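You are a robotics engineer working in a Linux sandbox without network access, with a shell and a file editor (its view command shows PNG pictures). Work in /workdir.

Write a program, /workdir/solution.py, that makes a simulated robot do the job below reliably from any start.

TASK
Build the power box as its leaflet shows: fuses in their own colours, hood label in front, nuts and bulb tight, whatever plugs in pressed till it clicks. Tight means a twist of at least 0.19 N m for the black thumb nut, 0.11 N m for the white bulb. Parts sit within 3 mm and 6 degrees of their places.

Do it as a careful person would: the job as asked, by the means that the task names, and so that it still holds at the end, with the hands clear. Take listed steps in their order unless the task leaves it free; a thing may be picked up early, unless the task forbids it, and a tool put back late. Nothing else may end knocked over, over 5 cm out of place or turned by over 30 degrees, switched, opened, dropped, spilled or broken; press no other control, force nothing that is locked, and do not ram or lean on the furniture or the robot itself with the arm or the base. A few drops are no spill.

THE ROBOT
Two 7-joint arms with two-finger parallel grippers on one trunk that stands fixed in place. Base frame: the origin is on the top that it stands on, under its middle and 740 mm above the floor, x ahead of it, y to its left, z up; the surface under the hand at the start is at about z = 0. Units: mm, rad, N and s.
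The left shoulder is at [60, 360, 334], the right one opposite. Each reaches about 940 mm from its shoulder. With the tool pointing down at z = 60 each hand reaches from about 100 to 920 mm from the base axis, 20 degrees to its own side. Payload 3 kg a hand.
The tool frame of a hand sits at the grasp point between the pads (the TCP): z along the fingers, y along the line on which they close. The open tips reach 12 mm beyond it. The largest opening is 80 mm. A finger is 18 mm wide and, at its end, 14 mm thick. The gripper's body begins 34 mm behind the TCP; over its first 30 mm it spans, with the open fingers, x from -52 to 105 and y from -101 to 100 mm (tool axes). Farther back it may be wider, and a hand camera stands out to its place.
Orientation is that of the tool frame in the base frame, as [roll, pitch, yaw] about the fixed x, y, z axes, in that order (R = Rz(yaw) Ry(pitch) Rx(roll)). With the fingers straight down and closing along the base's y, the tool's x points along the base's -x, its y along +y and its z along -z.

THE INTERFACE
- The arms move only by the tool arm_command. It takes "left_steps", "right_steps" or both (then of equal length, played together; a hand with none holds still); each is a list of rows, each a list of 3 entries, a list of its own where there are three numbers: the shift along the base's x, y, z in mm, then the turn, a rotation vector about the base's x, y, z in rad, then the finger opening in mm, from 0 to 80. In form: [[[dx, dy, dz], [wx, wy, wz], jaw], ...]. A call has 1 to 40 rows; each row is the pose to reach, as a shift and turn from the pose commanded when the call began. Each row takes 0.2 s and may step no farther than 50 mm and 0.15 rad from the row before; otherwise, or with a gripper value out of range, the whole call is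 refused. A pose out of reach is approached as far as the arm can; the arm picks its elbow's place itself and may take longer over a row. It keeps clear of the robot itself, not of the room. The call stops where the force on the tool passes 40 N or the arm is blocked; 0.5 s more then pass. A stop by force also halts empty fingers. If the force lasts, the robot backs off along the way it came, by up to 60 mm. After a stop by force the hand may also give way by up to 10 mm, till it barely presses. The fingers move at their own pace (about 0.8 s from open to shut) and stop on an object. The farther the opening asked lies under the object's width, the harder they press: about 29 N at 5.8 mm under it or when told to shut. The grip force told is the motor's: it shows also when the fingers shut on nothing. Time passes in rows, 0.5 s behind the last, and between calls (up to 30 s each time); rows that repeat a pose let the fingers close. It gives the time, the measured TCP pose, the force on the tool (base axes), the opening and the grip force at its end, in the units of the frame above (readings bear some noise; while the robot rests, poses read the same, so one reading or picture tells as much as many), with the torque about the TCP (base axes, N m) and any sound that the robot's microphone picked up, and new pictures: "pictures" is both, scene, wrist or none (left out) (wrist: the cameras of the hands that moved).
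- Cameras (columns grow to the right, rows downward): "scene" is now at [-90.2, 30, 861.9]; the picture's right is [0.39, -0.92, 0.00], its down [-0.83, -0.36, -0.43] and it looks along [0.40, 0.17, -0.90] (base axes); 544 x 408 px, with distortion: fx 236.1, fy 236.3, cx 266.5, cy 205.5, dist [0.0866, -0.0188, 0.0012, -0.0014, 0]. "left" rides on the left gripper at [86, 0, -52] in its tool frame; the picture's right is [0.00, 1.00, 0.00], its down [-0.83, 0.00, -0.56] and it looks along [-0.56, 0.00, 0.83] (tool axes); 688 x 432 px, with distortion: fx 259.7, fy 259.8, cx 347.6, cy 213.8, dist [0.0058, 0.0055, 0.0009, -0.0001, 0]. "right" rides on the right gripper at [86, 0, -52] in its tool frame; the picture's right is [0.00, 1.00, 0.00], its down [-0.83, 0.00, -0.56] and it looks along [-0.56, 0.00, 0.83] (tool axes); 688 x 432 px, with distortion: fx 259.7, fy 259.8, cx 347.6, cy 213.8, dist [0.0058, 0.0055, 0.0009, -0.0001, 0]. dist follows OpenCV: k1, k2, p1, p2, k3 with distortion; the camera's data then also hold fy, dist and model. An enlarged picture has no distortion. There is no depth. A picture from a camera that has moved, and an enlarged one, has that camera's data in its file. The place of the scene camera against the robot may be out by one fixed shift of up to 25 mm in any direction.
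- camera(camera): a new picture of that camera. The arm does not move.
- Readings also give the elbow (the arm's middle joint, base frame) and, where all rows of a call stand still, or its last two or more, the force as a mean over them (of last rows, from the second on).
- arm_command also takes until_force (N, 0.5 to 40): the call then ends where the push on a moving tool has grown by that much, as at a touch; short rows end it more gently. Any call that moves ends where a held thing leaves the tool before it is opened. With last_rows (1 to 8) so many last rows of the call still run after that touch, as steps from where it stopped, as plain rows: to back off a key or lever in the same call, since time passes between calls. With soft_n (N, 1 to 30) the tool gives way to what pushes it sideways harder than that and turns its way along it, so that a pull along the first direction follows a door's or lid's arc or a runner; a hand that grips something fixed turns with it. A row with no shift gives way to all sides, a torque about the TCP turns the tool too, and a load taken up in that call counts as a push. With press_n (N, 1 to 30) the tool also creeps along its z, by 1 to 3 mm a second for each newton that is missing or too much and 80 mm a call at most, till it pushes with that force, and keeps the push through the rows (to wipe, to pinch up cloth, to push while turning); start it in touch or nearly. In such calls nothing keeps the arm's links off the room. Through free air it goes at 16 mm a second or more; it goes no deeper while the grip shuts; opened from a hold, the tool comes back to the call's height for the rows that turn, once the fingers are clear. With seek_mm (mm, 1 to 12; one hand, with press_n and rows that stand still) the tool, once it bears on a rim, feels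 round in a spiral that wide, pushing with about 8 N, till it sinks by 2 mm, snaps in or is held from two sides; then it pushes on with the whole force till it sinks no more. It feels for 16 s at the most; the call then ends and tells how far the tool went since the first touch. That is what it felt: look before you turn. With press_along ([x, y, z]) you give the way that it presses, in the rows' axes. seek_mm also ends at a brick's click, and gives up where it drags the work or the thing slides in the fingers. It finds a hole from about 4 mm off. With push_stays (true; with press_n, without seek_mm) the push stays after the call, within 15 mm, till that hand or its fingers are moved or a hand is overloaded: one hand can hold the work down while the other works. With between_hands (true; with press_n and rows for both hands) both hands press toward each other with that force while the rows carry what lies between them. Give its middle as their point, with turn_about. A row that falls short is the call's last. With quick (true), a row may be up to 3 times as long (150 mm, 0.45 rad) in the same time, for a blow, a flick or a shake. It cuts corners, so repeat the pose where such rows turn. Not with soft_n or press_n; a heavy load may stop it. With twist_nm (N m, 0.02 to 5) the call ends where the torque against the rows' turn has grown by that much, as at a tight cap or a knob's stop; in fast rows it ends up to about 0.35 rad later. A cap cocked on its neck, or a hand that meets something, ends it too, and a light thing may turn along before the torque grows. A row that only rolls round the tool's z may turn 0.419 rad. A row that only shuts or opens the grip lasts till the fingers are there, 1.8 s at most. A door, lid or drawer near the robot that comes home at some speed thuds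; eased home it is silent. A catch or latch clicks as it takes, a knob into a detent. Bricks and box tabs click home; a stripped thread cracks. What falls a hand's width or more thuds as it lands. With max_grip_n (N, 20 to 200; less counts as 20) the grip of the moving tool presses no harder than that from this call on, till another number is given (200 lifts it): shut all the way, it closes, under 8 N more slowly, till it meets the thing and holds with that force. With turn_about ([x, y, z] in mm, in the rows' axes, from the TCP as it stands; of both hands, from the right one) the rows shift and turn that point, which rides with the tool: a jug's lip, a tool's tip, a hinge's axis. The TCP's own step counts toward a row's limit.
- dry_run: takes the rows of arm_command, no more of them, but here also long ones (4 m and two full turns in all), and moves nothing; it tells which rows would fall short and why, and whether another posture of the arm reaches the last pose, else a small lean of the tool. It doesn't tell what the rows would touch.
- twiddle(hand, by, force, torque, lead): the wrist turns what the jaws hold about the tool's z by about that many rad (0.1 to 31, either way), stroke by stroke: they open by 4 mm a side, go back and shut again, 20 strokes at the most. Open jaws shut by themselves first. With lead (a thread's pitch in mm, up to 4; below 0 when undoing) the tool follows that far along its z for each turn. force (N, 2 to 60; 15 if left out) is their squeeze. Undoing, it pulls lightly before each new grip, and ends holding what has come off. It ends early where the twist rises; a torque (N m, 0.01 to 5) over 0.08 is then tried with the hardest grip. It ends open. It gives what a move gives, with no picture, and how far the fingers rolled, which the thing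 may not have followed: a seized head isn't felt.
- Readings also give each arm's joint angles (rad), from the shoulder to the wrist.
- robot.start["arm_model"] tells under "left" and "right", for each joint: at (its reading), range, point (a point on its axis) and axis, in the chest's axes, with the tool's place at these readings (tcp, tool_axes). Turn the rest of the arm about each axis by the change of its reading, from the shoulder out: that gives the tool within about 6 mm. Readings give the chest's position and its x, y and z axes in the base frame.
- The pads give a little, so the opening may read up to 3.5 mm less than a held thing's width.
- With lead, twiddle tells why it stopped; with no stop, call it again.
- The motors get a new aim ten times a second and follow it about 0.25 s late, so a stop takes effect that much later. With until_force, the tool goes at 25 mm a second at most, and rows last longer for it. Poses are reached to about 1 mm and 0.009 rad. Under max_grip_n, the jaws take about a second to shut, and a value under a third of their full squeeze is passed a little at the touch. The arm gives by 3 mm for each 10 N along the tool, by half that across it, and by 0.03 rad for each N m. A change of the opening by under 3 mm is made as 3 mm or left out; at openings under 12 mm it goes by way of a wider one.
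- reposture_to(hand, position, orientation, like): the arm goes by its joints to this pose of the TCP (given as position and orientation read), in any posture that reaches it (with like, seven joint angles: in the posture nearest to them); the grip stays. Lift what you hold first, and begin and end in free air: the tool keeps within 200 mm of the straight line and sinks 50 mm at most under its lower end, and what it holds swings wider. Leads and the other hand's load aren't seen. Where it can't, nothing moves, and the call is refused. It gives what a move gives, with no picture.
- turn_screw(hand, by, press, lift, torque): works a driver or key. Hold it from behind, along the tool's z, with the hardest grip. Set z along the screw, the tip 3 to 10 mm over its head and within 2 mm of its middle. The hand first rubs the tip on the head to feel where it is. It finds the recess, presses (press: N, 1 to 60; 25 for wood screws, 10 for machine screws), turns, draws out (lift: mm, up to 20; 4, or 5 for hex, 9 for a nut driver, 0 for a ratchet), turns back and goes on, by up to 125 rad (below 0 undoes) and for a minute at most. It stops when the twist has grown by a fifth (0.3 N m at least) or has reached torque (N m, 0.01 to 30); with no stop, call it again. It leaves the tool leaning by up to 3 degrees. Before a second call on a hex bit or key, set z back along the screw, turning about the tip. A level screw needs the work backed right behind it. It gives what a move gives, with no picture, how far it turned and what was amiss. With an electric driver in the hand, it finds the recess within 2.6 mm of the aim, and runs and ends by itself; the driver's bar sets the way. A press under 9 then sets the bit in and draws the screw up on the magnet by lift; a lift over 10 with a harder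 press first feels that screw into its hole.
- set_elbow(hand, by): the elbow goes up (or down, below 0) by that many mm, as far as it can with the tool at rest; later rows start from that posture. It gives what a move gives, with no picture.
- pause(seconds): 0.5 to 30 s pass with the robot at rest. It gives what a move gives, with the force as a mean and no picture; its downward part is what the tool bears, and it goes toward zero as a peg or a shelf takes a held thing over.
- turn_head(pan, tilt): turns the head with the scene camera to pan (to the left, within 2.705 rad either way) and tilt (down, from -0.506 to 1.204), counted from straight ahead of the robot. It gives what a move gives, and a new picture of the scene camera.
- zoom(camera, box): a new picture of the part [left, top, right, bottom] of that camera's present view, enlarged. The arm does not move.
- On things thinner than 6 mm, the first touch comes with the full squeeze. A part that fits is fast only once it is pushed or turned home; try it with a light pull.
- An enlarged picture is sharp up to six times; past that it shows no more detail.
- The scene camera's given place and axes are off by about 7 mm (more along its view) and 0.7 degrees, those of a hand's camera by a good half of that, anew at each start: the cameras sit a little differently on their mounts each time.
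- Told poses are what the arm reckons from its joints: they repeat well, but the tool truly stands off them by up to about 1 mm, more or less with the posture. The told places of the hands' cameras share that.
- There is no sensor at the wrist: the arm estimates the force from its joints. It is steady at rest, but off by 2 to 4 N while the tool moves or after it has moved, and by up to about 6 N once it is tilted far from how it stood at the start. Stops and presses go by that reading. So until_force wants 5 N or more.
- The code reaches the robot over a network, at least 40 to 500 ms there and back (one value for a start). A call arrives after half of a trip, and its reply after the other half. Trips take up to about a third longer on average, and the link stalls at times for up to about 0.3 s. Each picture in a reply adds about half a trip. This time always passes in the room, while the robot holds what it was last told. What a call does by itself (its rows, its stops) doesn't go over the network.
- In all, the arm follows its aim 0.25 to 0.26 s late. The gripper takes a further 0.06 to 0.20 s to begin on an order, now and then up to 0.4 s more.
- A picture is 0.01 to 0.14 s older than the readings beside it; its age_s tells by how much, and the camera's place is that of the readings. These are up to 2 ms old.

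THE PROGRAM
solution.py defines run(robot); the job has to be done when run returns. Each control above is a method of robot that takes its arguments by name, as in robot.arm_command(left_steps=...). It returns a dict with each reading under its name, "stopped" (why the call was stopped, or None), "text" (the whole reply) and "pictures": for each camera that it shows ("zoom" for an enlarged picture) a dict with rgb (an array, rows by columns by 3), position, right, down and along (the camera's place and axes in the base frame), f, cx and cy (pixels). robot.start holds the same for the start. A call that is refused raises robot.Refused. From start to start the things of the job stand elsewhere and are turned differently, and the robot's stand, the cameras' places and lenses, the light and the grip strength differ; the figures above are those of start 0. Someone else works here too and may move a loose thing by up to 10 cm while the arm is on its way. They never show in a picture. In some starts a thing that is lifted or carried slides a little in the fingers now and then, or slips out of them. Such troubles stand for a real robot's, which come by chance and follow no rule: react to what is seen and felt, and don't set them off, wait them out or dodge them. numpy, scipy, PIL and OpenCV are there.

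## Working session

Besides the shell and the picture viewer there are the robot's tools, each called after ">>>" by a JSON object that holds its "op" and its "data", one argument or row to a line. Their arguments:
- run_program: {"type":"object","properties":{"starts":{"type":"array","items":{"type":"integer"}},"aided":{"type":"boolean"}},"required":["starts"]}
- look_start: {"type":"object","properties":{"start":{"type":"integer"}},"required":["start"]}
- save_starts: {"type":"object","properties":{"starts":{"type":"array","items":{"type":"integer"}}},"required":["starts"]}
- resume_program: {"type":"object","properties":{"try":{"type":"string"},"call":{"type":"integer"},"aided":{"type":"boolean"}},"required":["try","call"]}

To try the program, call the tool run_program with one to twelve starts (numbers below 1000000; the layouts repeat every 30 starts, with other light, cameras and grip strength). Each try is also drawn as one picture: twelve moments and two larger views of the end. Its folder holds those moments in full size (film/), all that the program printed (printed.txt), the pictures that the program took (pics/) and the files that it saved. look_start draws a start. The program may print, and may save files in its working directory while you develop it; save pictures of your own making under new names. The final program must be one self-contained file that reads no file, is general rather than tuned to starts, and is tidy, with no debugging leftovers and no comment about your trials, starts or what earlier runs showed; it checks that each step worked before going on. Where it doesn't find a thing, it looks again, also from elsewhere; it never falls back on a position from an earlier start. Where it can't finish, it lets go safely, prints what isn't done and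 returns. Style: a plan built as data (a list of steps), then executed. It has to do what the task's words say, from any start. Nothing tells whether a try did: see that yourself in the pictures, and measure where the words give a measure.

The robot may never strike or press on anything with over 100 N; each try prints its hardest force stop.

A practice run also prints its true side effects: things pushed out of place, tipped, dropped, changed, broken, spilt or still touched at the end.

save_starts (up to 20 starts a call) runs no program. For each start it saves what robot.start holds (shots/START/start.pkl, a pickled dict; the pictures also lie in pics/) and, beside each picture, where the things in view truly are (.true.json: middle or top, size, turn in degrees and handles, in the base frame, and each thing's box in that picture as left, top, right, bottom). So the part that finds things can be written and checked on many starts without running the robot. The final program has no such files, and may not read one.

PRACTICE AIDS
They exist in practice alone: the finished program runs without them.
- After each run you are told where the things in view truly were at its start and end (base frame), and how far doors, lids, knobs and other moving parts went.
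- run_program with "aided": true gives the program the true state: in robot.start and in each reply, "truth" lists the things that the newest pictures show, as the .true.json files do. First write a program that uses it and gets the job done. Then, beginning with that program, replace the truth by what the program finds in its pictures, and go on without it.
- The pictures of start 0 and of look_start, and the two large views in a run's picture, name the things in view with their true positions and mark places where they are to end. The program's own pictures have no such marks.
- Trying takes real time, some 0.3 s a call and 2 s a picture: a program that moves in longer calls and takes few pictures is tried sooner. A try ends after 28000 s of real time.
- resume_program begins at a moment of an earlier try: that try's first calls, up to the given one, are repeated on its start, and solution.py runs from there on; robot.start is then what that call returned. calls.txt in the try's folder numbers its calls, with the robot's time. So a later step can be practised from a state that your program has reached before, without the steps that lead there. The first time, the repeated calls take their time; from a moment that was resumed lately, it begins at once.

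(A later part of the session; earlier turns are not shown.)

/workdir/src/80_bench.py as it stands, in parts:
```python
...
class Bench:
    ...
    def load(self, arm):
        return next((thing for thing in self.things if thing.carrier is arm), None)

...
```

```bash
cd /workdir && cat src/50_search.py src/60_room.py
```

```text
# ---------------------------------------------------------------------------
# Finding things
# ---------------------------------------------------------------------------

def table_colour(view):
    """The colour of the table in a view of most of it."""
    pixels = view.project(np.mgrid[0:550:10, -400:400:10, 0:1].reshape(3, -1).T)
    columns, rows = pixels[view.inside(pixels)].astype(int).T
    return np.median(view.rgb[rows, columns], 0)


class Tints:
    """How well each pixel of a view suits each of COLOURS, from -1 to 1; 0 where the fingers are in the way."""

    TAKEN = -0.3

    def __init__(self, view, table):
        self.view = view
        logs = np.log((cv2.GaussianBlur(view.rgb, (3, 3), 0) + np.float32(8)) / np.float32(table + 8))
        features = logs[..., 0] - logs[..., 1], logs[..., 2] - logs[..., 1], logs.max(-1)
        self.maps = np.ones((len(COLOURS), *view.rgb.shape[:2]), np.float32)
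        for index, bounds in enumerate(COLOURS.values()):
            self.maps[index] = np.clip(np.minimum.reduce([np.minimum(f - low, high - f) / soft for f, (low, high), soft
                                                          in zip(features, bounds, (0.04, 0.04, 0.12))]), -1, 1)
        self.maps[-1] = np.maximum(self.maps[-1], np.minimum(-self.maps[0], 0.15))
        self.maps[:, view.rgb.max(-1) == 0] = 0
        for shape, frame in view.screens:
            for solid in shape.solids:
                self.maps[(slice(None), *self.cover(frame(solid.rings), 1.5))] = 0

    def cover(self, rings, margin):
        """Rows and columns of the pixels on a convex body, or up to `margin` mm beside it."""
        points = rings.reshape(-1, 3)
        hull = cv2.convexHull(np.round(self.view.project(points)).astype(np.int32))
        mask = np.zeros(self.maps.shape[1:], np.uint8)
        cv2.fillConvexPoly(mask, hull, 1)
        cv2.polylines(mask, [hull], True, 1, 1 + int(2 * margin * self.view.focal[0] / max(self.view.depth(points).mean(), 50)))
        x, y, wide, high = cv2.boundingRect(mask)
        rows, columns = np.nonzero(mask[y:y + high, x:x + wide])
        return rows + y, columns + x

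    def explain(self, solids, frame):
        """Takes the pixels that these solids account for out of the search for other things."""
        for solid in (s for s in solids if s.colour):
            rows, columns = self.cover(frame(solid.rings), 8 if solid.colour == "card" else 3)
            if solid.colour in COLOURS:
                own = self.maps[list(COLOURS).index(solid.colour), rows, columns] > -0.9
                rows, columns = rows[own], columns[own]
            self.maps[:, rows, columns] = np.where(self.maps[:, rows, columns] == 0, 0, self.TAKEN)

    def confine(self, outline):
        """Takes all that lies beyond the table out of the search."""
        inside = np.zeros(self.maps.shape[1:], bool)
        border = np.linspace(outline, np.roll(outline, 1, 0), 60).reshape(-1, 2)
        border = np.c_[border, np.zeros(len(border))]
        inside[self.cover(np.vstack([border[self.view.depth(border) > 30], self.view.frame.p * (1, 1, 0)]), 0)] = True
        self.maps[:, ~inside] = np.minimum(self.maps[:, ~inside], 0)

    def at(self, colours, points):
        pixels = self.view.project(points) + 0.5
        inside = self.view.inside(pixels)
        pixels = np.where(inside[..., None], pixels, 0).astype(int)
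        return self.maps[colours, pixels[..., 1], pixels[..., 0]] * inside

    def around(self, colour, points, radius):
        """The mean suitability for a colour within about `radius` mm of each point."""
        shrink = max(1, round(radius * self.view.focal[0] / self.view.depth(points).mean() / 2))
        small = cv2.resize(np.maximum(self.maps[list(COLOURS).index(colour)], 0), None, fx=1 / shrink, fy=1 / shrink,
                           interpolation=cv2.INTER_AREA)
        pixels = self.view.project(points)
        columns, rows = np.clip(pixels / shrink, 0, np.array(small.shape[::-1]) - 1).astype(int).T
        return cv2.GaussianBlur(small, (0, 0), 1.2)[rows, columns] * self.view.inside(pixels)

    def agreement(self, kind, places, axes):
        """For many poses of a kind: the area that shows in its colours less that which doesn't, and all that shows."""
        points, normals, colours = kind.paint
        points = placed(points, places, axes)
        rays = self.view.frame.p - points
        facing = np.maximum(0, np.einsum("npi,npi->np", rays, normals @ axes.transpose(0, 2, 1)))
        facing *= self.view.frame.p[2] ** 2 * np.einsum("npi,npi->np", rays, rays) ** -1.5
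        values = self.at(colours, points)
        return (facing * values).sum(1), (facing * (values != 0)).sum(1)


def table_outline(tints):
    """The table's corners, from where its colour shows."""
    grid = np.mgrid[-150:900:10, -1100:1100:10, 0:1][..., 0].transpose(1, 2, 0)
    shows = np.any([t.at(0, grid) > 0 for t in tints], 0)
    labels, count = ndimage.label(ndimage.binary_dilation(ndimage.binary_opening(shows, iterations=2)))
    sizes = np.bincount(labels[labels > 0])
    return cv2.boxPoints(cv2.minAreaRect(grid[sizes[labels] > 0.08 * sizes.max()][:, :2].astype(np.float32)))


def within(outline, points, margin=0):
    """Which points lie inside a rectangle by at least the margin."""
    sides = outline[[1, 3]] - outline[0]
    along = (points[..., :2] - outline[0]) @ unit(sides).T
    return ((along > margin) & (along < np.linalg.norm(sides, axis=1) - margin)).all(-1)


def peaks(kind, tints, spots, heights, count):
    """The points over the spots, at these heights, around which a kind's main colour shows most."""
    grid = np.vstack([np.c_[spots, np.full(len(spots), z)] for z in heights])
    heat = sum(t.around(kind.colour, grid, kind.radius / 3) for t in tints)
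    for _ in range(count):
        best = grid[heat.argmax()]
        heat[np.linalg.norm((grid - best) * (1, 1, 0.5), axis=1) < 0.7 * kind.radius] = -np.inf
        yield best


def colour_pose(kind, tints, hearts, turns, levels):
    """The pose that covers a kind's colours best, sought from each of the places with each of the turns.

    With `levels` it only turns about the vertical, and its lowest point stays between those two heights."""
    def best_of(hearts, axes):
        places = hearts - axes @ kind.heart
        low = (axes[..., 2, :] @ kind.skin.T).min(-1) + places[..., 2]
        lift = (np.clip(low, *(levels or (0, np.inf))) - low)[..., None] * Z
        scores = sum(t.agreement(kind, (places + lift).reshape(-1, 3), axes.reshape(-1, 3, 3))[0] for t in tints)
        best = np.arange(len(low)), scores.reshape(low.shape).argmax(1)
        return (hearts + lift)[best], axes[best], scores.reshape(low.shape)[best]

    hearts, axes = np.broadcast_arrays(np.array(hearts)[:, None, :, None], np.array(turns))
    hearts, axes, scores = best_of(hearts[..., 0], axes)
    rng, free = np.random.default_rng(0), (0, 0, 1) if levels else (1, 1, 1)
    for size, keep in zip(np.geomspace(2, 0.06, 14), (12, 8, 6, 4, 3, 3, 2, 2, 2, 2, 2, 2, 2, 2)):
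        top = np.argsort(-scores)[:keep]
        steps = rng.normal(size=(len(top), 50, 6)) * np.linspace(0, size, 50)[:, None]
        spins = Rotation.from_rotvec(steps[..., 3:].reshape(-1, 3) * free * 0.3).as_matrix().reshape(len(top), 50, 3, 3)
        hearts, axes, scores = best_of(hearts[top, None] + steps[..., :3] * kind.radius / 4, spins @ axes[top, None])
    best = scores.argmax()
    return Frame(hearts[best] - axes[best] @ kind.heart, axes[best])


def quarter_turns(kind, tints, pose):
    """The pose, and those of its quarter turns about the vertical that the colours can't tell from it."""
    heart, kept = pose(kind.heart), []
    poses = [Frame(heart, about(Z, yaw)) @ pose.shifted(-heart) for yaw in (0, 180, 90, 270)]
    areas = sum(t.agreement(kind, *stacked(poses))[0] for t in tints)
    for turned, area in zip(poses, areas):
        if not kept or (area > 0.7 * areas[0] and not any(kind.alike(turned, other, 5) for other in kept)):
            kept.append(kind.plain(turned))
    return kept


def guesses(kind, tints, spots):
    """Poses worth a closer look, each with its doubt and a bonus for being a usual way to rest."""
    shift, everywhere = 2 + kind.radius / 60, []
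    for R in (np.eye(3), *kind.lying):
        upright, height = R[2, 2] == 1, (R @ kind.heart)[2] - kind.lowest(Frame(R=R))
        perch = kind.perch * upright
        turns = [about(Z, yaw) @ R for yaw in np.arange(0, 360, 12)]
        everywhere += turns
        cov = doubt((shift, shift, 0.7 + perch / 8), (0.5 + perch / 6, 0.5 + perch / 6, 1 + 60 * shift / kind.radius))
        pose = colour_pose(kind, tints, list(peaks(kind, tints, spots, [height + perch / 2], 5)), turns, (0, perch))
        for turned in quarter_turns(kind, tints, pose):
            yield turned, cov, 0.08 * upright
    if kind.lying:
        hearts = list(peaks(kind, tints, spots, np.arange(10, 125, 14), 4))
        yield kind.plain(colour_pose(kind, tints, hearts, everywhere, None)), doubt(shift, 5), -0.08


@dataclass
class Find:
    """A pose, how much it looks like the thing (1 at best), and the edge length and the area that it accounts for."""
    frame: Frame
    likeness: float
    evidence: np.ndarray
    bonus: float


def appraise(kind, tints, others, pose, cov, bonus):
    """Fits a pose to each view by itself, as the cameras don't quite agree."""
    fits = [fit_edges([(kind.shape, t.view)], pose, cov, others) for t in tints]
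    area, shown = sum(np.ravel(t.agreement(kind, *stacked([fit.frame]))) for t, fit in zip(tints, fits))
    found, length = np.array([fit.support * fit.shown for fit in fits]) + 1e-6, sum(fit.shown for fit in fits)
    frame = pose.nudged(np.average([pose.step_to(fit.frame) for fit in fits], 0, found))
    likeness = 0.5 * found.sum() / max(length, 25) + 0.5 * area / max(shown, 0.12 * len(kind.paint[0]))
    return Find(frame, likeness, np.array([found.sum() - 0.3 * length, area]), bonus)


def search(kind, tints, spots, others, expected=(), rounds=3):
    """The likeliest find of a kind near the spots; `expected` may hold more guesses."""
    finds = [appraise(kind, tints, others, *guess) for guess in (*expected, *guesses(kind, tints, spots))]
    most = 1 + np.abs([find.evidence for find in finds]).max(0)
    best = max(finds, key=lambda find: 0.5 * find.likeness + 0.35 * (find.evidence / most).sum() + find.bonus)
    spots = spots[np.linalg.norm(spots - best.frame(kind.heart)[:2], axis=1) > 40]
    if best.likeness > 0.55 or rounds == 1 or len(spots) == 0:
        return best
    return max(best, search(kind, tints, spots, others, (), rounds - 1), key=lambda find: find.likeness + find.bonus)


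# ---------------------------------------------------------------------------
# Keeping clear
# ---------------------------------------------------------------------------

def finger_skin(opening):
    return np.vstack([f(FINGER_SKIN) for f in finger_frames(opening)])


class Room:
    """Obstacles: things as maps of their heights, and the robot's tall bodies as rods (end, end, radius)."""

    CORNER, SIZE = np.array([-400, -1000]), (2000, 1400)

    def __init__(self, items, rods):
        self.rods, self.maps, self.outlines = rods, {}, []
        for kind, frame in items:
            for solid in (s for s in kind.solids if not s.mark):
                rings = frame(solid.rings)
                for layer in zip(rings[:-1], rings[1:]):
                    points = np.vstack(layer)
                    hull = cv2.convexHull(np.round((points[:, :2] - self.CORNER) * 16).astype(np.int32))
                    self.outlines.append((points[:, 2].max(), hull))
        self.outlines.sort(key=lambda outline: outline[0])

    def heights(self, points, margin):
        """The greatest height within `margin` of each point's place."""
        if margin not in self.maps:
            self.maps[margin] = grid = np.zeros(self.SIZE, np.float32)
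            for top, hull in self.outlines:
                cv2.fillConvexPoly(grid, hull, top, shift=4)
                cv2.polylines(grid, [hull], True, top, max(1, int(2 * margin - 1)), shift=4)
        cells = np.clip(points[..., :2] - self.CORNER + 0.5, 0, np.array(self.SIZE[::-1]) - 1).astype(int)
        return self.maps[margin][cells[..., 1], cells[..., 0]]

    def over(self, points, beside, above):
        return (points[..., 2] - self.heights(points, beside) > above).all(-1)

    def berth(self, points, radii=0):
        """For each set of balls, how far it stays from the rods."""
        gap = np.full(len(points), np.inf)
        for a, b, radius in self.rods:
            offsets, span = points - a, np.subtract(b, a)
            along = offsets @ span
            share = np.clip(along / (span @ span), 0, 1)
            squares = np.einsum("nij,nij->ni", offsets, offsets) + share * (share * (span @ span) - 2 * along)
            gap = np.minimum(gap, (np.sqrt(np.abs(squares)) - radii).min(1) - radius)
        return gap

    def hand_berth(self, places, axes):
        return self.berth(placed(HAND_BALLS[:, :3], places, axes), HAND_BALLS[:, 3])

    def arm_berth(self, chain, q):
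        """How far the links stay from the rods; minus infinity where they come near a thing."""
        balls = chain.balls(q)
        return np.where(self.over(balls, 62, 62), self.berth(balls[:, 3:], LINK_RADII[3:]), -np.inf)

    def fits_hand(self, places, axes, opening, margin, drop=1.5):
        """Whether the fingers keep `margin` aside and `drop` above everything, and the palm somewhat more."""
        free = self.over(placed(finger_skin(opening), places, axes), margin, drop)
        free[free] = self.over(placed(PALM_SKIN, places[free], axes[free]), margin + 2, max(drop, margin + 2))
        return free

    def crowding(self, places, axes, opening):
        """A cost for each pose of the hand: nothing with ample room, infinite where it would touch."""
        cost, tight = np.full(len(places), np.inf), tightness(self.hand_berth(places, axes))
        left = np.flatnonzero(np.isfinite(tight))
        for margin, price in ((1.5, 3.0), (4, 1.0), (9, 0.3), (16, 0.0)):
            left = left[self.fits_hand(places[left], axes[left], opening, margin)]
            cost[left] = price
        return cost + tight


def tightness(berth):
    """The cost of coming this near the robot's own body; near the limit the robot has the last word."""
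    return np.interp(berth, (-14, 0, 10, 30), (10, 4, 1, 0), left=np.inf)


def postures(chain, room, places, axes, rise=0.0):
    """The least awkward clear posture for each tool pose, from which the tool can also rise, and its cost."""
    best, cost = np.zeros((len(places), 7)), np.full(len(places), np.inf)
    for swings in ((0,), (1, -1), (1.9, -1.9)):
        todo = np.flatnonzero((cost > 0.8) & (np.linalg.norm(places - chain.shoulder, axis=1) < 960))
        if len(todo) == 0:
            break
        index = np.tile(todo, len(swings))
        q = np.vstack([chain.seeds(places[todo], axes[todo], swing) for swing in swings])
        q, good = chain.solve(places[index], axes[index], q, 45)
        berth = room.arm_berth(chain, q)
        good &= chain.margin(q) > 0.08
        if rise and good.any():
            raised = places[index[good]] + rise * Z, axes[index[good]]
            above, reached = chain.solve(*raised, q[good], 12, relax=False)
            berth[good] = np.minimum.reduce([berth[good], room.arm_berth(chain, above), room.hand_berth(*raised) + 6])
            good[good] = reached & (chain.margin(above) > 0.05)
        for i, posture, strain in zip(index[good], q[good], (chain.strain(q)[0] + tightness(berth))[good]):
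            if strain < cost[i]:
                best[i], cost[i] = posture, strain
    return best, cost


def swings_clear(chain, room, start, end, opening, load):
    """Whether the arm, with the points of its load, can go straight by its joints between two postures."""
    q = start + np.linspace(0, 1, 5 + int(np.abs(end - start).max() / 0.035))[:, None] * (end - start)
    places, axes, _, _ = chain.forward(q)
    cargo = placed(load, places, axes)
    berth = np.minimum.reduce([room.arm_berth(chain, q), room.hand_berth(places, axes), room.berth(cargo) + 10])
    gone = np.abs(q - start).max(1), np.abs(q - end).max(1)
    if (berth < np.minimum.reduce([np.full(len(q), 20), berth[0] - 2 + 30 * gone[0], berth[-1] - 2 + 30 * gone[1]])).any():
        return False
    return berth.min() > -20 and all(
        room.fits_hand(places[some], axes[some], opening, margin, margin).all() and room.over(cargo[some], margin, margin).all()
        for some, margin in ((slice(None), 4), (np.minimum(*gone) > 0.12, 16)))


def mild_swings(chain, start, end):
    """Postures that cut a swing into parts in which the tool strays little from a straight line."""
    places = chain.forward(start + np.linspace(0, 1, 15)[:, None] * (end - start))[0]
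    line = places[0] + np.linspace(0, 1, 15)[:, None] * (places[-1] - places[0])
    if np.linalg.norm(places - line, axis=1).max() < 140 and places[:, 2].min() > line[:, 2].min() - 30:
        return [end]
    return mild_swings(chain, start, (start + end) / 2) + mild_swings(chain, (start + end) / 2, end)


def find_route(chain, room, start, end, opening, load):
    """How far to rise straight up, and the postures to swing through to a place straight above the end's."""
    ends = np.array([start, end])
    places, axes, _, _ = chain.forward(ends)
    lifted, lowest_berth = [], None
    for level in np.r_[0, np.arange(places[:, 2].min() + 30, 480, 35)]:
        rises = np.maximum(0, level - places[:, 2])
        q, reached = chain.solve(places + rises[:, None] * Z, axes, ends, 15, relax=False)
        berth = np.minimum(room.arm_berth(chain, q), room.hand_berth(places + rises[:, None] * Z, axes))
        if level and not (reached & (berth > np.minimum(lowest_berth - 2, 12))).all():
            break
        lowest_berth = lowest_berth if level else berth
        lifted.append((rises[0], *q))
        if swings_clear(chain, room, *q, opening, load):
            return rises[0], mild_swings(chain, *q)
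    draws = np.random.default_rng(0).normal(size=(150, 7)) * np.linspace(0.1, 0.8, 150)[:, None]
    for k, draw in enumerate(draws):
        rise, a, b = lifted[-1 - k % min(3, len(lifted))]
        via = np.clip((a + b) / 2 + draw, chain.low + 0.1, chain.high - 0.1)
        if swings_clear(chain, room, a, via, opening, load) and swings_clear(chain, room, via, b, opening, load):
            return rise, mild_swings(chain, a, via) + mild_swings(chain, via, b)
    return None


# ---------------------------------------------------------------------------
# Choosing grasps
# ---------------------------------------------------------------------------

JAW_ROOM = 6
HOVER = 50


class Holds:
    """All ways to hold a kind of part, as tool frames in the part's frame.

    Holds of one family differ only by the part's symmetry, so one may end what another began."""

    def __init__(self, kind):
        frames, self.grips, prices, pitches = [], [], [], []
        for rank, grip in enumerate(kind.grips):
            stations = [(0, grip.height, 0, 0.0)] + [
                (pitch, height, depth, 3 + abs(pitch) / 60 + 0.3 * k + depth / 5) for pitch in np.arange(-172.5, 181, 7.5)
                for k, height in enumerate(grip.slanted) for depth in grip.depths]
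            for (pitch, height, depth, price), flip in itertools.product(stations, (0, 180)[:1 + kind.symmetry % 2]):
                R = about(Z, grip.across + 90 + flip) @ about(Y, 180 + pitch)
                hold = Frame(height * Z - depth * R[:, 2], R)
                if PALM.gaps(hold.inv(kind.skin)).min() > 3 and kind.shape.gaps(hold(finger_skin(grip.width + 3))).min() > 1:
                    frames += [spin @ hold for spin in kind.spins]
                    self.grips.append(grip)
                    prices.append(price + 1.2 * rank)
                    pitches.append(price > 0)
        self.places, self.axes = stacked(frames)
        self.family = np.arange(len(frames)) // kind.symmetry
        self.price, self.slanted = np.array(prices), np.array(pitches)
        self.width = np.array([grip.width for grip in self.grips])[self.family]


@dataclass
class Way:
    """A pose of one arm's tool at a part, with the posture for it."""
    cost: float
    arm: "Arm"
    tool: Frame
    q: np.ndarray
    grip: Grip = None
    slanted: bool = False


class Stop:
    """A part at one pose, and the holds that each arm can take on it there."""

    def __init__(self, kind, frame, rooms, slanted, rise=HOVER):
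        frame = kind.plain(frame)
        self.frame, self.rooms, self.holds, self.rise = frame, rooms, kind.holds, rise
        self.places, self.axes = frame(self.holds.places), frame.R @ self.holds.axes
        level = np.abs(self.axes[:, 2, 1]) < (0.17 if kind.symmetry == ROUND else 0.6)
        usable = level & (self.axes[:, 2, 2] < -0.2) & (slanted | ~self.holds.slanted[self.holds.family])
        self.costs, self.solved = {}, {arm: {} for arm in rooms}
        for arm, room in rooms.items():
            self.costs[arm] = cost = np.full(len(usable), np.inf)
            near = usable & (np.linalg.norm(self.places - arm.chain.shoulder, axis=1) < 960)
            for width in np.unique(self.holds.width[near]):
                some = near & (self.holds.width == width)
                cost[some] = room.crowding(self.places[some], self.axes[some], width + JAW_ROOM)
            cost += 1 + self.axes[:, 2, 2]

    def family_costs(self, arm):
        return self.costs[arm].reshape(len(self.holds.price), -1).min(1)

    def ways(self, arm, families):
        """For each of these families the ways in which the arm can take one of its holds."""
        solved, cost = self.solved[arm], self.costs[arm]
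        todo = np.flatnonzero(np.isfinite(cost) & np.isin(self.holds.family, [f for f in families if f not in solved]))
        solved.update({f: [] for f in families if f not in solved})
        found = postures(arm.chain, self.rooms[arm], self.places[todo], self.axes[todo], self.rise)
        for i, q, strain in zip(todo, *found):
            f, tool = self.holds.family[i], Frame(self.places[i], self.axes[i])
            if np.isfinite(strain) and not arm.shuns(tool):
                solved[f].append(Way(cost[i] + strain, arm, tool, q, self.holds.grips[f], self.holds.slanted[f]))
        return [solved[f] for f in families]


def best_transfer(start, end):
    """The cheapest (cost, way to take, way to leave) of carrying a part between two stops; None if there is none."""
    best = (np.inf, None, None)
    for arm in start.rooms:
        floor = start.holds.price + start.family_costs(arm) + end.family_costs(arm)
        order = np.argsort(floor)[:np.isfinite(floor).sum()]
        for families in np.split(order, range(24, len(order), 24)):
            if len(families) == 0 or floor[families[0]] > best[0] - 1:
                break
            for f, takes, leaves in zip(families, start.ways(arm, families), end.ways(arm, families)):
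                for take, leave in itertools.product(takes, leaves):
                    cost = (start.holds.price[f] + take.cost + leave.cost + 0.1 * np.abs(take.q - leave.q).max()
                            + 0.05 * np.abs(take.q - arm.q).max() + 0.3 * arm.parked)
                    if cost < best[0]:
                        best = (cost, take, leave)
    return best
```

```bash
cd /workdir && cat src/70_arm.py src/80_bench.py && cat dev/core.py dev/harness.py dev/exp_parts.py dev/tsearch.py dev/tr.py; cat solution.py
```

```text
# ---------------------------------------------------------------------------
# The arms
# ---------------------------------------------------------------------------

class Setback(Exception):
    """A step didn't go as planned; it may be tried again after a fresh look."""


def listed(values):
    return [float(v) for v in values]


class Arm:
    """One arm with its gripper and camera. `readings` is shared by both arms and kept up to date."""

    def __init__(self, robot, readings, side):
        self.robot, self.readings, self.side = robot, readings, side
        self.sign = 1 if side == "left" else -1
        chest = Frame(readings["chest position"], np.array(readings["chest axes"]).T)
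        self.chain = Chain(readings["arm_model"][side], chest)
        self.lens = View(readings["pictures"][side])
        self.mount, self.correction = self.tool.inv @ self.lens.told, Frame()
        self.jaw, self.parked, self.shunned = 80.0, False, []

    @property
    def tool(self):
        angles = self.readings[f"{self.side}_orientation"]
        return Frame(self.readings[f"{self.side}_position"], Rotation.from_euler("xyz", angles).as_matrix())

    frame = tool

    @property
    def q(self):
        return np.array(self.readings[f"{self.side}_joint angles"])

    @property
    def opening(self):
        return self.readings[f"{self.side}_gripper_width"]

    @property
    def force(self):
        return np.array(self.readings[f"{self.side}_contact_force"])

    @property
    def camera(self):
        """The camera's frame within the tool's."""
        return self.mount @ self.correction

    def rods(self, q):
        """This arm in a posture, as rods for the other one to keep off."""
        (p,), (R,), (points,), (axes,) = self.chain.forward(q[None])
        return [(points[0] - 81 * axes[1], points[0] + 81 * axes[1], 73), (points[0], points[2], 75),
                (points[3], points[4], 130), (p - 220 * R[:, 2], p - 60 * R[:, 2], 135)]

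    def shuns(self, tool):
        """Whether the arm has failed to get to such a pose before."""
        return any(np.linalg.norm(tool.p - other.p) < 12 and np.linalg.norm(other.step_to(tool)[3:]) < 0.2
                   for other in self.shunned)

    def order(self, control, **arguments):
        reply = getattr(self.robot, control)(**arguments)
        self.readings.update(reply)
        return reply

    def rows(self, steps, **options):
        rows = [[listed(step[:3]), listed(step[3:]), float(self.jaw)] for step in steps]
        return self.order("arm_command", **{f"{self.side}_steps": rows}, **options)

    def glide(self, goal, stride=40, **options):
        """Moves in a straight line, by at most `stride` mm a row."""
        step = self.tool.step_to(goal)
        count = int(np.clip(np.ceil(max(np.linalg.norm(step[:3]) / stride, np.linalg.norm(step[3:]) / 0.12)), 1, 40))
        return self.rows([step * (k + 1) / count for k in range(count)], **options)

    def set_jaw(self, opening):
        self.jaw = np.clip(opening, 0, 80)
        return self.rows([np.zeros(6)])

    def swing(self, q, goal=None):
        """Goes by the joints to a posture, or to the pose `goal` in the posture nearest to it."""
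        if goal is None:
            (p,), (R,), _, _ = self.chain.forward(q[None])
            goal = Frame(p, R)
        self.parked = False
        return self.order("reposture_to", hand=self.side, position=listed(goal.p), like=listed(q),
                          orientation=listed(Rotation.from_matrix(goal.R).as_euler("xyz")))

    def zoom(self, low, high):
        """An enlarged picture that holds at least the pixels between the two corners."""
        size = self.lens.size
        half = size / 2 * np.clip(((high - low) / size).max(), 1 / 6, 1)
        middle = np.clip((low + high) / 2, half, size - half)
        box = [int(round(v)) for v in (*(middle - half), *(middle + half))]
        return self.robot.zoom(camera=self.side, box=box)["pictures"]["zoom"]

    def view(self, picture):
        view = View(picture, self.correction)
        view.screens = [(FINGER, self.tool @ frame) for frame in finger_frames(self.opening)]
        return view

    def look(self, points, border=12):
        """A view of these points, with so many mm around them."""
        self.lens.frame = self.tool @ self.camera
        pixels = np.clip(self.lens.project(points), 0, self.lens.size)
        pad = border * self.lens.focal[0] / max(self.lens.depth(points).mean(), 60)
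        return self.view(self.zoom(pixels.min(0) - pad, pixels.max(0) + pad))

    def panorama(self, tiles):
        """The camera's whole view, put together from tiles x tiles enlarged pictures."""
        size, picture = self.lens.size * tiles, None
        for corner in itertools.product(range(tiles), repeat=2):
            low = self.lens.size * corner / tiles
            tile = self.zoom(low - 3, low + self.lens.size / tiles + 3)
            focal = self.lens.focal[0] * tiles
            picture = picture or dict(tile, rgb=np.zeros((*size[::-1], 3), np.uint8), f=focal, fy=focal,
                                      cx=(size[0] - 1) / 2, cy=(size[1] - 1) / 2)
            scale = focal / tile["f"]
            warp = np.c_[scale * np.eye(2), (size - 1) / 2 - scale * np.array([tile["cx"], tile["cy"]])]
            cv2.warpAffine(tile["rgb"], warp, tuple(size), picture["rgb"], borderMode=cv2.BORDER_TRANSPARENT)
        return self.view(picture)

    def calibrate(self):
        """Finds where the camera truly sits on the gripper from pictures of the fingers."""
        pairs = []
        for opening in (80, 16):
            self.set_jaw(opening)
            lines = finger_lines(self.opening)
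            for points in np.split(self.tool(lines.points), 2 if opening > 40 else 1):
                view = self.look(points, 10)
                view.frame, view.screens = self.tool.inv @ view.told, []
                pairs.append((lines, view))
        fit = fit_edges(pairs, Frame(), doubt(4.5, 0.35))
        if fit.support > 0.6:
            self.correction = self.mount.inv @ fit.frame.inv @ self.mount
        return fit.support > 0.6

    def facing(self, eye, target, bearing):
        """The tool pose that aims the camera from `eye` at `target`, with the fingers toward the bearing."""
        along = unit(np.subtract(target, eye))
        right = unit(np.cross(about(Z, bearing)[:, 0], along))
        return Frame(eye, np.c_[right, np.cross(along, right), along]) @ self.camera.inv


# ---------------------------------------------------------------------------
# The bench: what stands where, and getting about in it
# ---------------------------------------------------------------------------

PARKED = np.array([-2.2, 0.05, 0, 1.85, 0, 1.25, 0])


@dataclass(eq=False)
class Thing:
    """A thing on its own, in a hand or built into another thing; `local` is its frame within that carrier's."""
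    kind: Kind
    local: Frame
    carrier: object = None

    @property
    def frame(self):
        return self.carrier.frame @ self.local if self.carrier else self.local

    def put(self, frame, carrier=None):
        self.local, self.carrier = (carrier.frame.inv @ frame if carrier else frame), carrier

    @property
    def corners(self):
        return self.frame(self.kind.shape.corners)


class Bench:
    """Both arms and all things, with the moves that every step is made of."""

    def __init__(self, robot):
        self.robot, readings = robot, dict(robot.start)
        self.arms = [Arm(robot, readings, side) for side in ("left", "right")]
        self.things = []

    def other(self, arm):
        return self.arms[arm is self.arms[0]]

    def first(self, kind):
        return next(thing for thing in self.things if thing.kind is kind)

    def load(self, arm):
        return next((thing for thing in self.things if thing.carrier is arm), None)

    def room(self, arm, without=None, standing=False):
        items = [(t.kind, t.frame) for t in self.things if t is not without and t.carrier is not arm]
        other = self.other(arm)
        return Room([(MOUNTS, Frame()), *items], [*TRUNK, *other.rods(other.q if standing else PARKED)])

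    def rooms(self, without):
        return {arm: self.room(arm, without) for arm in self.arms}

    def travel(self, arm, goal, q):
        """Brings the tool to a pose in free air: straight up, across by the joints, straight down."""
        room, load = self.room(arm, standing=True), self.load(arm)
        cargo = load.local(load.kind.skin) if load else np.zeros((1, 3))
        q, reached = arm.chain.solve(*stacked([goal]), q[None], 15, relax=False)
        route = reached[0] and find_route(arm.chain, room, arm.q, q[0], arm.opening, cargo)
        if not route:
            arm.shunned.append(goal)
            raise Setback("there is no clear way")
        rise, swings = route
        if rise:
            arm.glide(arm.tool.raised(rise))
        for posture in swings:
            arm.swing(posture)
        arm.glide(goal)
        if np.linalg.norm(arm.tool.p - goal.p) > 6:
            arm.shunned.append(goal)
            raise Setback("the arm didn't get there")

    def go(self, arm, goal):
        q, cost = postures(arm.chain, self.room(arm), *stacked([goal]))
        if not np.isfinite(cost[0]):
            raise Setback("a pose is out of reach")
        self.travel(arm, goal, q[0])

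    def park(self, arm):
        if not arm.parked:
            self.travel(arm, arm.chain.pose(PARKED), PARKED)
            arm.parked = True

    def screens(self, thing):
        """The things that may hide part of this one."""
        return [(t.kind.shape, t.frame) for t in self.things
                if t is not thing and np.linalg.norm(t.frame.p - thing.frame.p) < t.kind.radius + thing.kind.radius + 150]

    def fit(self, thing, views, cov):
        return fit_edges([(thing.kind.shape, view) for view in views], thing.frame, cov, self.screens(thing))
import glob, pickle, sys, os, json
for _f in sorted(glob.glob('/workdir/src/*.py')):
    exec(compile(open(_f).read(), _f, 'exec'))
np.set_printoptions(precision=2,suppress=True,linewidth=170)
sys.path.insert(0,'/workdir/dev')
from mont import mont
def draw(view, items, scale=1, gamma=1):
    im=np.ascontiguousarray((255*(view.rgb[...,::-1]/255.)**gamma).astype(np.uint8))
    if scale!=1: im=cv2.resize(im,None,fx=scale,fy=scale,interpolation=cv2.INTER_CUBIC)
    for shape,frame in items:
        i=shape.seen_edges(frame.inv(view.frame.p)); P=frame(shape.points[i])
        P=P[(view.depth(P)>10)]; P=P[~view.screened(P)] if len(P) else P
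        for u in (view.project(P)+.5)*scale-.5:
            if 0<=u[0]<im.shape[1]-2 and 0<=u[1]<im.shape[0]-1: im[int(round(u[1])),int(round(u[0]))]=(0,255,0); im[int(round(u[1]))+1-1,int(round(u[0]))+1]=(0,255,0)
    return im
def hef(v): return Frame(v[:3],turn(v[3:]))
"""development harness: logs calls, saves / restores state"""
from tr import *
import core, time
KN={k.name:k for k in vars(core).values() if isinstance(k,Kind)}
class Spy:
    def __init__(s,robot,n0=0,start=None):
        s._r=robot; s.n=n0; s.start=start or robot.start; s.Refused=robot.Refused; s.log=open('log.txt','w',buffering=1)
    def __getattr__(s,name):
        f=getattr(s._r,name)
        def call(**k):
            s.n+=1
            a={x:(y if 'steps' not in x else '%dx(%.1f %.1f %.1f r%.1f j%.0f)'%(len(y),*y[-1][0],57.3*np.linalg.norm(y[-1][1]),y[-1][2])) for x,y in k.items() if x not in('like','orientation','position')}
            try: r=f(**k)
            except s.Refused as e: print(s.n,name,a,'REFUSED',e,file=s.log); raise
            side=k.get('hand') or ('left' if 'left_steps' in k else 'right')
            if name!='zoom' and side+'_position' in r:
                known=('time_s','left_','right_','chest','head ','left joints','right joints')
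                rest=[l.replace("the force on the tool changed by as much as was asked; the commanded pose now lies on the row's line, as far along as the tool got",'touch') for l in r['text'].split('\n') if l and not l.startswith(known)]
                print(s.n,name[:6],side[0],' '.join(str(y) if 'steps' in x else f'{x}={y}' for x,y in a.items() if x!='hand'),'-> t',r['time_s'],r[side+'_position'],'F',r[side+'_contact_force'],'Tz',r[side+'_wrist_torque'][2],'w',r[side+'_gripper_width'],r[side+'_grip_force'],rest or '',
                    [x[:20] for x,y in r.items() if y is not None and x not in('text','pictures','stopped') and not x.startswith(known)] or '',file=s.log)
            else: print(s.n,name,a,file=s.log)
            return r
        return call
def fr(f): return (f.p,f.R)
def save(b,name):
    car=lambda t: None if t.carrier is None else (t.carrier.side if isinstance(t.carrier,Arm) else b.things.index(t.carrier))
    st=dict(n=b.robot.n,start=b.robot.start,readings={k:v for k,v in b.arms[0].readings.items() if k!='pictures'},things=[(t.kind.name,fr(t.local),car(t)) for t in b.things],
        arms=[(fr(a.correction),a.jaw,a.parked) for a in b.arms],extra={k:v for k,v in vars(b).items() if k not in('robot','arms','things')})
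    st['start']=dict(st['start'],pictures={k:dict(p,rgb=np.zeros_like(p['rgb'][:,:,:1])) for k,p in st['start']['pictures'].items()})
    import gzip; pickle.dump(st,gzip.open(f'state_{name}.pkl','wb',1)); print('== state',name,'call',b.robot.n,file=b.robot.log)
def restore(robot,path,cls=None):
    import gzip; st=pickle.load(gzip.open(path))
    b=(cls or Bench)(Spy(robot,st['n'],st['start'])); b.arms[0].readings.update(st['readings']); vars(b).update(st['extra'])
    for a,(c,j,p) in zip(b.arms,st['arms']): a.correction=Frame(*c); a.jaw=j; a.parked=p
    b.things=[Thing(KN[k],Frame(*f)) for k,f,c in st['things']]
    for t,(k,f,c) in zip(b.things,st['things']): t.carrier=None if c is None else b.arms[c=='right'] if isinstance(c,str) else b.things[c]
    return b
NS=[0]
def snap(b,view,things,label=''):
    NS[0]+=1; cv2.imwrite('s%03d_%s.png'%(b.robot.n,label),draw(view,[(t.kind.shape,t.frame) for t in things]))
def from_truth(b,s):
    b.things=[Thing(*tframe(t)) for t in truth(s)]
import sys; sys.path.insert(0,'/workdir/dev')
from harness import *
D=np.array([1,1,1,57,57,57])
def sight(b,arm,t,cov,lab,views=None,pts=None):
    v=arm.look(t.corners if pts is None else pts); f=b.fit(t,(views or [])+[v],cov)
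    print(' ',lab,'sup %.2f'%f.support,t.frame.step_to(f.frame)*D); t.put(f.frame,t.carrier); snap(b,v,[t],lab); return v
def move(b,t,host,seat,depth,rise=50):
    k=t.kind; rooms=b.rooms(t)
    for sl in (False,True):
        c,take,leave=best_transfer(Stop(k,t.frame,rooms,sl),Stop(k,host.frame@seat,rooms,sl,rise))
        if take: break
    arm=take.arm; print('==',k.name,c,arm.side,take.grip,b.robot.n)
    b.park(b.other(arm)); hold=t.frame.inv@take.tool; end=host.frame.inv@leave.tool@hold.inv
    arm.set_jaw(take.grip.width+JAW_ROOM); b.travel(arm,take.tool.raised(50),take.q)
    v=sight(b,arm,t,doubt((3,3,1),(1,1,.1 if k.symmetry==24 else 2)),'hover')
    arm.glide((t.frame@hold).raised(22)); sight(b,arm,t,doubt((1,1,1),(.5,.5,.1 if k.symmetry==24 else 1)),'near',[v])
    arm.glide(t.frame@hold,until_force=8)
    f0=t.frame; arm.set_jaw(0); t.put(t.frame,arm); print('  w',arm.opening,t.local)
    sight(b,arm,t,doubt((.5,.5,.5),(1,1,.1 if k.symmetry==24 else 1),arm.tool.R),'held'); anchor=t.local
    arm.glide(arm.tool.raised(50))
    if arm.opening<3: print('slipped'); t.put(f0); return move(b,t,host,seat,depth,rise)
    b.travel(arm,leave.tool.raised(rise),leave.q)
    sight(b,arm,t,doubt((.5,.3,.5),(1,1,.1 if k.symmetry==24 else 1),arm.tool.R),'over')
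    sight(b,arm,host,doubt((2,2,1),(.3,.3,1)),'host')
    for i in range(3):
        goal=(host.frame@end).raised(depth+3)@t.local.inv
        arm.glide(goal); print('  err',arm.tool.step_to(goal)*D)
        if i==0: sight(b,arm,host,doubt((1,1,.5),(.2,.2,.3)),'seat',pts=(host.frame@seat)(k.shape.corners+0)+0)
    arm.glide(arm.tool.raised(-depth-8),stride=5,until_force=6)
    print('  off seat',(host.frame@end).step_to(t.frame)*D)
    return arm,end
def done(b,arm,t,host,end,w):
    print('  off seat',(host.frame@end).step_to(t.frame)*D); t.put(t.frame,host)
    arm.set_jaw(w+JAW_ROOM); arm.glide(arm.tool.raised(40))
    sight(b,arm,t,doubt(1.5,1),'seated'); print('  seated',t.local)
def run(robot):
    b=restore(robot,'/workdir/runs/020_start6/state_plugged.pkl'); ch=b.first(CHASSIS)
    t=b.first(PLATE); arm,end=move(b,t,ch,flat(-40,0,82),19); w=arm.opening
    arm.rows([np.zeros(6)]*3,press_n=8,press_along=[0,0,-1]); done(b,arm,t,ch,end,w); save(b,'plate')
    for x,t in zip(STUDS,[t for t in b.things if t.kind is NUT]):
        arm,end=move(b,t,ch,flat(x,0,88),13)
        for i in range(4):
            r=arm.order('twiddle',hand=arm.side,by=25,force=15,torque=0.26,lead=1.0); print('  tw',(ch.frame@end).step_to(t.frame)[:3],r['stopped'])
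            if r['stopped']: break
        t.put(ch.frame@end.raised(ch.frame.inv(t.frame.p)[2]-88),ch)
        done(b,arm,t,ch,end,25); save(b,'nut%d'%x)
from pano import *
import time
ORDER=[HOOD,CHASSIS,LEAFLET,PLATE,RACK]+[CELL]*6+[BULB,STAND,RELAY,BOARD,PLUG,RED_FUSE,BLUE_FUSE,NUT,NUT]
def go(d,extra=False):
    s=int(d.split('start')[1]); V=panos(d); t0=time.time()
    tints=[Tints(v,table_colour(v)) for v in V]; out=table_outline(tints)
    for t in tints: t.explain(MOUNTS.solids+COLUMNS,Frame())
    spots=np.mgrid[-60:800:6,-1000:1000:6].reshape(2,-1).T; spots=spots[within(out,spots)]
    found=[]; T=truth(s); txt=[]
    for k in ORDER+([CELL,NUT,PLUG,RED_FUSE,BLUE_FUSE,BULB,BOARD,RELAY,STAND] if extra else []):
        if k is PLATE:
            for t in tints: t.confine(out)
        fd=search(k,tints,spots[within(out,spots,60 if k is LEAFLET else 15)],[(a.shape,b) for a,b in found],rounds=3 if len(found)<len(ORDER) else 1); f,sc=fd.frame,fd.likeness
        if len(found)>=len(ORDER):
            if sc>.3: txt.append('x%s %.2f@%d,%d'%(k.name[:5],sc,*f.p[:2]))
            continue
        found.append((k,f)); os.makedirs('lay',exist_ok=True); pickle.dump((out,[(k.name,f.p,f.R) for k,f in found]),open(f'lay/{s%30}.pkl','wb'))
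        for t in tints: t.explain(k.solids,f)
        c=[t for t in T if kind_of(t['name']) is k]; e=''
        if c and not(k is CELL and len(c)<6 and min(np.linalg.norm(t['centre']-f(k.middle)) for t in c)>40):
            t=min(c,key=lambda t:np.linalg.norm(t['centre']-f(k.middle))); d_=np.linalg.norm(t['centre']-f(k.middle)); tl=angle_between(f.R[:,2],Z)
            dy=(f.yaw-t['yaw']+180/k.symmetry)%(360/k.symmetry)-180/k.symmetry if k is not RELAY and k.symmetry<24 and tl<30 else 0
            if d_>7 or abs(tl-t['tilt'])>7 or abs(dy)>5: e='!(%.0fmm tilt %.0f/%.0f yaw %.0f)'%(d_,tl,t['tilt'],dy)
        txt.append('%s%d%s'%(k.name[:2],100*sc,e)+('@%d,%d,%d'%(*f.p[:2],f.yaw) if k is LEAFLET else ''))
    print(s,'%.0fs'%(time.time()-t0),' '.join(txt),flush=True)
    return V,found
if __name__=='__main__':
    ims=[]
    for d in sys.argv[1:]:
        V,found=go(glob.glob('/workdir/runs/0[0-2]*_start'+d+'/pano.pkl')[-1][:-9],False); ims+=[draw(v,[(k.shape,f) for k,f in found])[50:1150] for v in V]
    if len(sys.argv)<4: mont('v/a.png',2,.45,ims[:4])
"""truth helpers"""
from core import *
KINDS={'chassis':CHASSIS,'cell':CELL,'red fuse':RED_FUSE,'blue fuse':BLUE_FUSE,'relay':RELAY,'board':BOARD,'plate':PLATE,'nut':NUT,'hood':HOOD,'plug':PLUG,'bulb':BULB}
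def kind_of(n): return next(k for s,k in KINDS.items() if s in n)
def truth(s): return json.load(open(f'/workdir/shots/{s%30}/pics/000_scene.true.json'))['things']
def tframe(t):
    k=kind_of(t['name']); return k,flat(t['centre'][0],t['centre'][1],t['foot_top_z'][0],t['yaw'])
import sys; sys.path.insert(0,'/workdir/dev')
from harness import *
def run(robot):
    b=Bench(Spy(robot)); out={}
    for arm in b.arms: arm.glide(arm.tool.shifted((-20,0,400-arm.tool.p[2])))
    for arm in b.arms:
        eye=np.array([420,290*arm.sign,590]); goal=arm.facing(eye,eye*(1,1,0),0)
        q,c=postures(arm.chain,b.room(arm,standing=True),*stacked([goal])); arm.swing(q[0],goal)
    for arm in b.arms:
        if not arm.calibrate(): print('calibration failed')
        v=arm.panorama(3); d=dict(vars(v)); d['frame']=vars(v.frame); d['told']=vars(v.told); d['screens']=[vars(f) for s,f in v.screens]; out[arm.side]=d
    pickle.dump(out,open('pano.pkl','wb')); save(b,'survey')
```

View /workdir/start0/pics/000_scene.png

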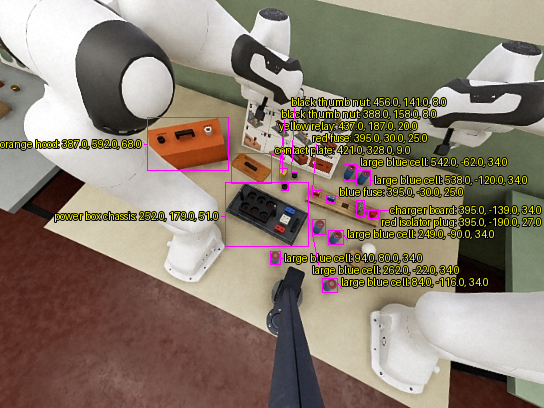

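```bash
cd /workdir && ls runs dev/lay shots | tr '\n' ' '; echo; cat dev/pano.py dev/mont.py; python - <<'E'
import json
t=json.load(open('shots/0/pics/000_scene.true.json'))
print({k:v for k,v in t.items() if k!='things'})
for x in t['things']: print({k:v for k,v in x.items() if k not in('box',)})
E
```

```text
dev/lay: 0.pkl 1.pkl 10.pkl 11.pkl 12.pkl 13.pkl 14.pkl 15.pkl 18.pkl 2.pkl 21.pkl 23.pkl 29.pkl 3.pkl 4.pkl 5.pkl 6.pkl 7.pkl 8.pkl 9.pkl  runs: 003_start2 004_start2 005_start0 006_start1 006_start2 006_start4 007_start16 008_start21 008_start23 008_start29 008_start7 009_start21 010_start21 010_start34 011_start31 011_start32 011_start44 011_start48 011_start53 011_start59 011_start7 012_start0 013_start0 014_start0 015_start6 016_start6 017_start6 018_start6 019_start6 020_start6 021_start6 022_start6 023_start6 024_start6 025_start6 026_start44 027_start44 028_start44 029_start60 029_start63 029_start65 029_start66 029_start68 029_start69 029_start70 029_start71 029_start72 029_start73 029_start75  shots: 0 1 10 11 12 13 14 15 16 17 18 19 2 20 21 22 23 24 25 26 27 28 29 3 4 5 6 7 8 9 
from tr import *
def panos(d):
    out=[]
    for k,w in pickle.load(open(d+'/pano.pkl','rb')).items():
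        v=View.__new__(View); v.__dict__.update(w); v.frame=Frame(**w['frame']); v.told=Frame(**w['told']); v.screens=[(FINGER,Frame(**f)) for f in w['screens']]; out.append(v)
    return out
#!/usr/bin/env python3
"""mont.py out cols scale files... : montage"""
import sys, cv2, numpy as np, os
def mont(out, cols, scale, files, labels=None):
    ims=[]
    for i,f in enumerate(files):
        im=cv2.imread(f) if isinstance(f,str) else f.copy()
        if scale!=1: im=cv2.resize(im,None,fx=scale,fy=scale,interpolation=cv2.INTER_CUBIC if scale>1 else cv2.INTER_AREA)
        lab=labels[i] if labels else (os.path.basename(f)[:-4] if isinstance(f,str) else str(i))
        cv2.putText(im,lab,(3,14),0,.45,(0,0,0),3);cv2.putText(im,lab,(3,14),0,.45,(0,255,255),1)
        ims.append(im)
    h=max(i.shape[0] for i in ims);w=max(i.shape[1] for i in ims)
    rows=(len(ims)+cols-1)//cols
    M=np.zeros((rows*h,cols*w,3),np.uint8)
    for k,im in enumerate(ims):
        M[k//cols*h:k//cols*h+im.shape[0],k%cols*w:k%cols*w+im.shape[1]]=im
    cv2.imwrite(out,M)
if __name__=='__main__':
    mont(sys.argv[1],int(sys.argv[2]),float(sys.argv[3]),sys.argv[4:])
{'time_s': 0.0}
{'name': 'power box chassis', 'centre': [252.0, 179.0, 51.0], 'size': [290.0, 146.0, 101.0], 'yaw': -95.0, 'tilt': 0, 'foot_top_z': [0.0, 101.0]}
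{'name': 'large blue cell', 'centre': [94.0, 80.0, 34.0], 'size': [32.0, 32.0, 68.0], 'yaw': -170.0, 'tilt': 0, 'foot_top_z': [0.0, 68.0]}
{'name': 'large blue cell', 'centre': [262.0, -22.0, 34.0], 'size': [32.0, 32.0, 68.0], 'yaw': 94.0, 'tilt': 0, 'foot_top_z': [0.0, 68.0]}
{'name': 'large blue cell', 'centre': [249.0, -90.0, 34.0], 'size': [32.0, 32.0, 68.0], 'yaw': 104.0, 'tilt': 0, 'foot_top_z': [0.0, 68.0]}
{'name': 'large blue cell', 'centre': [538.0, -120.0, 34.0], 'size': [32.0, 32.0, 68.0], 'yaw': 176.0, 'tilt': 0, 'foot_top_z': [0.0, 68.0]}
{'name': 'large blue cell', 'centre': [84.0, -116.0, 34.0], 'size': [32.0, 32.0, 68.0], 'yaw': -70.0, 'tilt': 0, 'foot_top_z': [0.0, 68.0]}
{'name': 'large blue cell', 'centre': [542.0, -62.0, 34.0], 'size': [32.0, 32.0, 68.0], 'yaw': 120.0, 'tilt': 0, 'foot_top_z': [0.0, 68.0]}
{'name': 'contact plate', 'centre': [421.0, 328.0, 9.0], 'size': [168.0, 80.0, 18.0], 'yaw': -102.0, 'tilt': 0, 'foot_top_z': [0.0, 18.0]}
{'name': 'red fuse', 'centre': [395.0, 30.0, 25.0], 'size': [29.0, 9.0, 34.0], 'yaw': -90.0, 'tilt': 0, 'foot_top_z': [8.0, 42.0]}
{'name': 'blue fuse', 'centre': [395.0, -30.0, 25.0], 'size': [29.0, 9.0, 34.0], 'yaw': -90.0, 'tilt': 0, 'foot_top_z': [8.0, 42.0]}
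{'name': 'yellow relay', 'centre': [437.0, 187.0, 20.0], 'size': [28.0, 28.0, 39.0], 'yaw': 88.0, 'tilt': 0, 'foot_top_z': [0.0, 39.0]}
{'name': 'charger board', 'centre': [395.0, -139.0, 34.0], 'size': [10.0, 48.0, 58.0], 'yaw': -90.0, 'tilt': 3, 'foot_top_z': [5.0, 63.0]}
{'name': 'black thumb nut', 'centre': [388.0, 158.0, 8.0], 'size': [25.0, 25.0, 15.0], 'yaw': -121.0, 'tilt': 0, 'foot_top_z': [0.0, 15.0]}
{'name': 'black thumb nut', 'centre': [456.0, 141.0, 8.0], 'size': [25.0, 25.0, 15.0], 'yaw': 101.0, 'tilt': 0, 'foot_top_z': [0.0, 15.0]}
{'name': 'orange hood', 'centre': [387.0, 592.0, 68.0], 'size': [284.0, 140.0, 135.0], 'yaw': 128.0, 'tilt': 0, 'foot_top_z': [0.0, 135.0]}
{'name': 'red isolator plug', 'centre': [395.0, -190.0, 27.0], 'size': [26.0, 26.0, 42.0], 'yaw': -90.0, 'tilt': 0, 'foot_top_z': [6.0, 48.0]}
```

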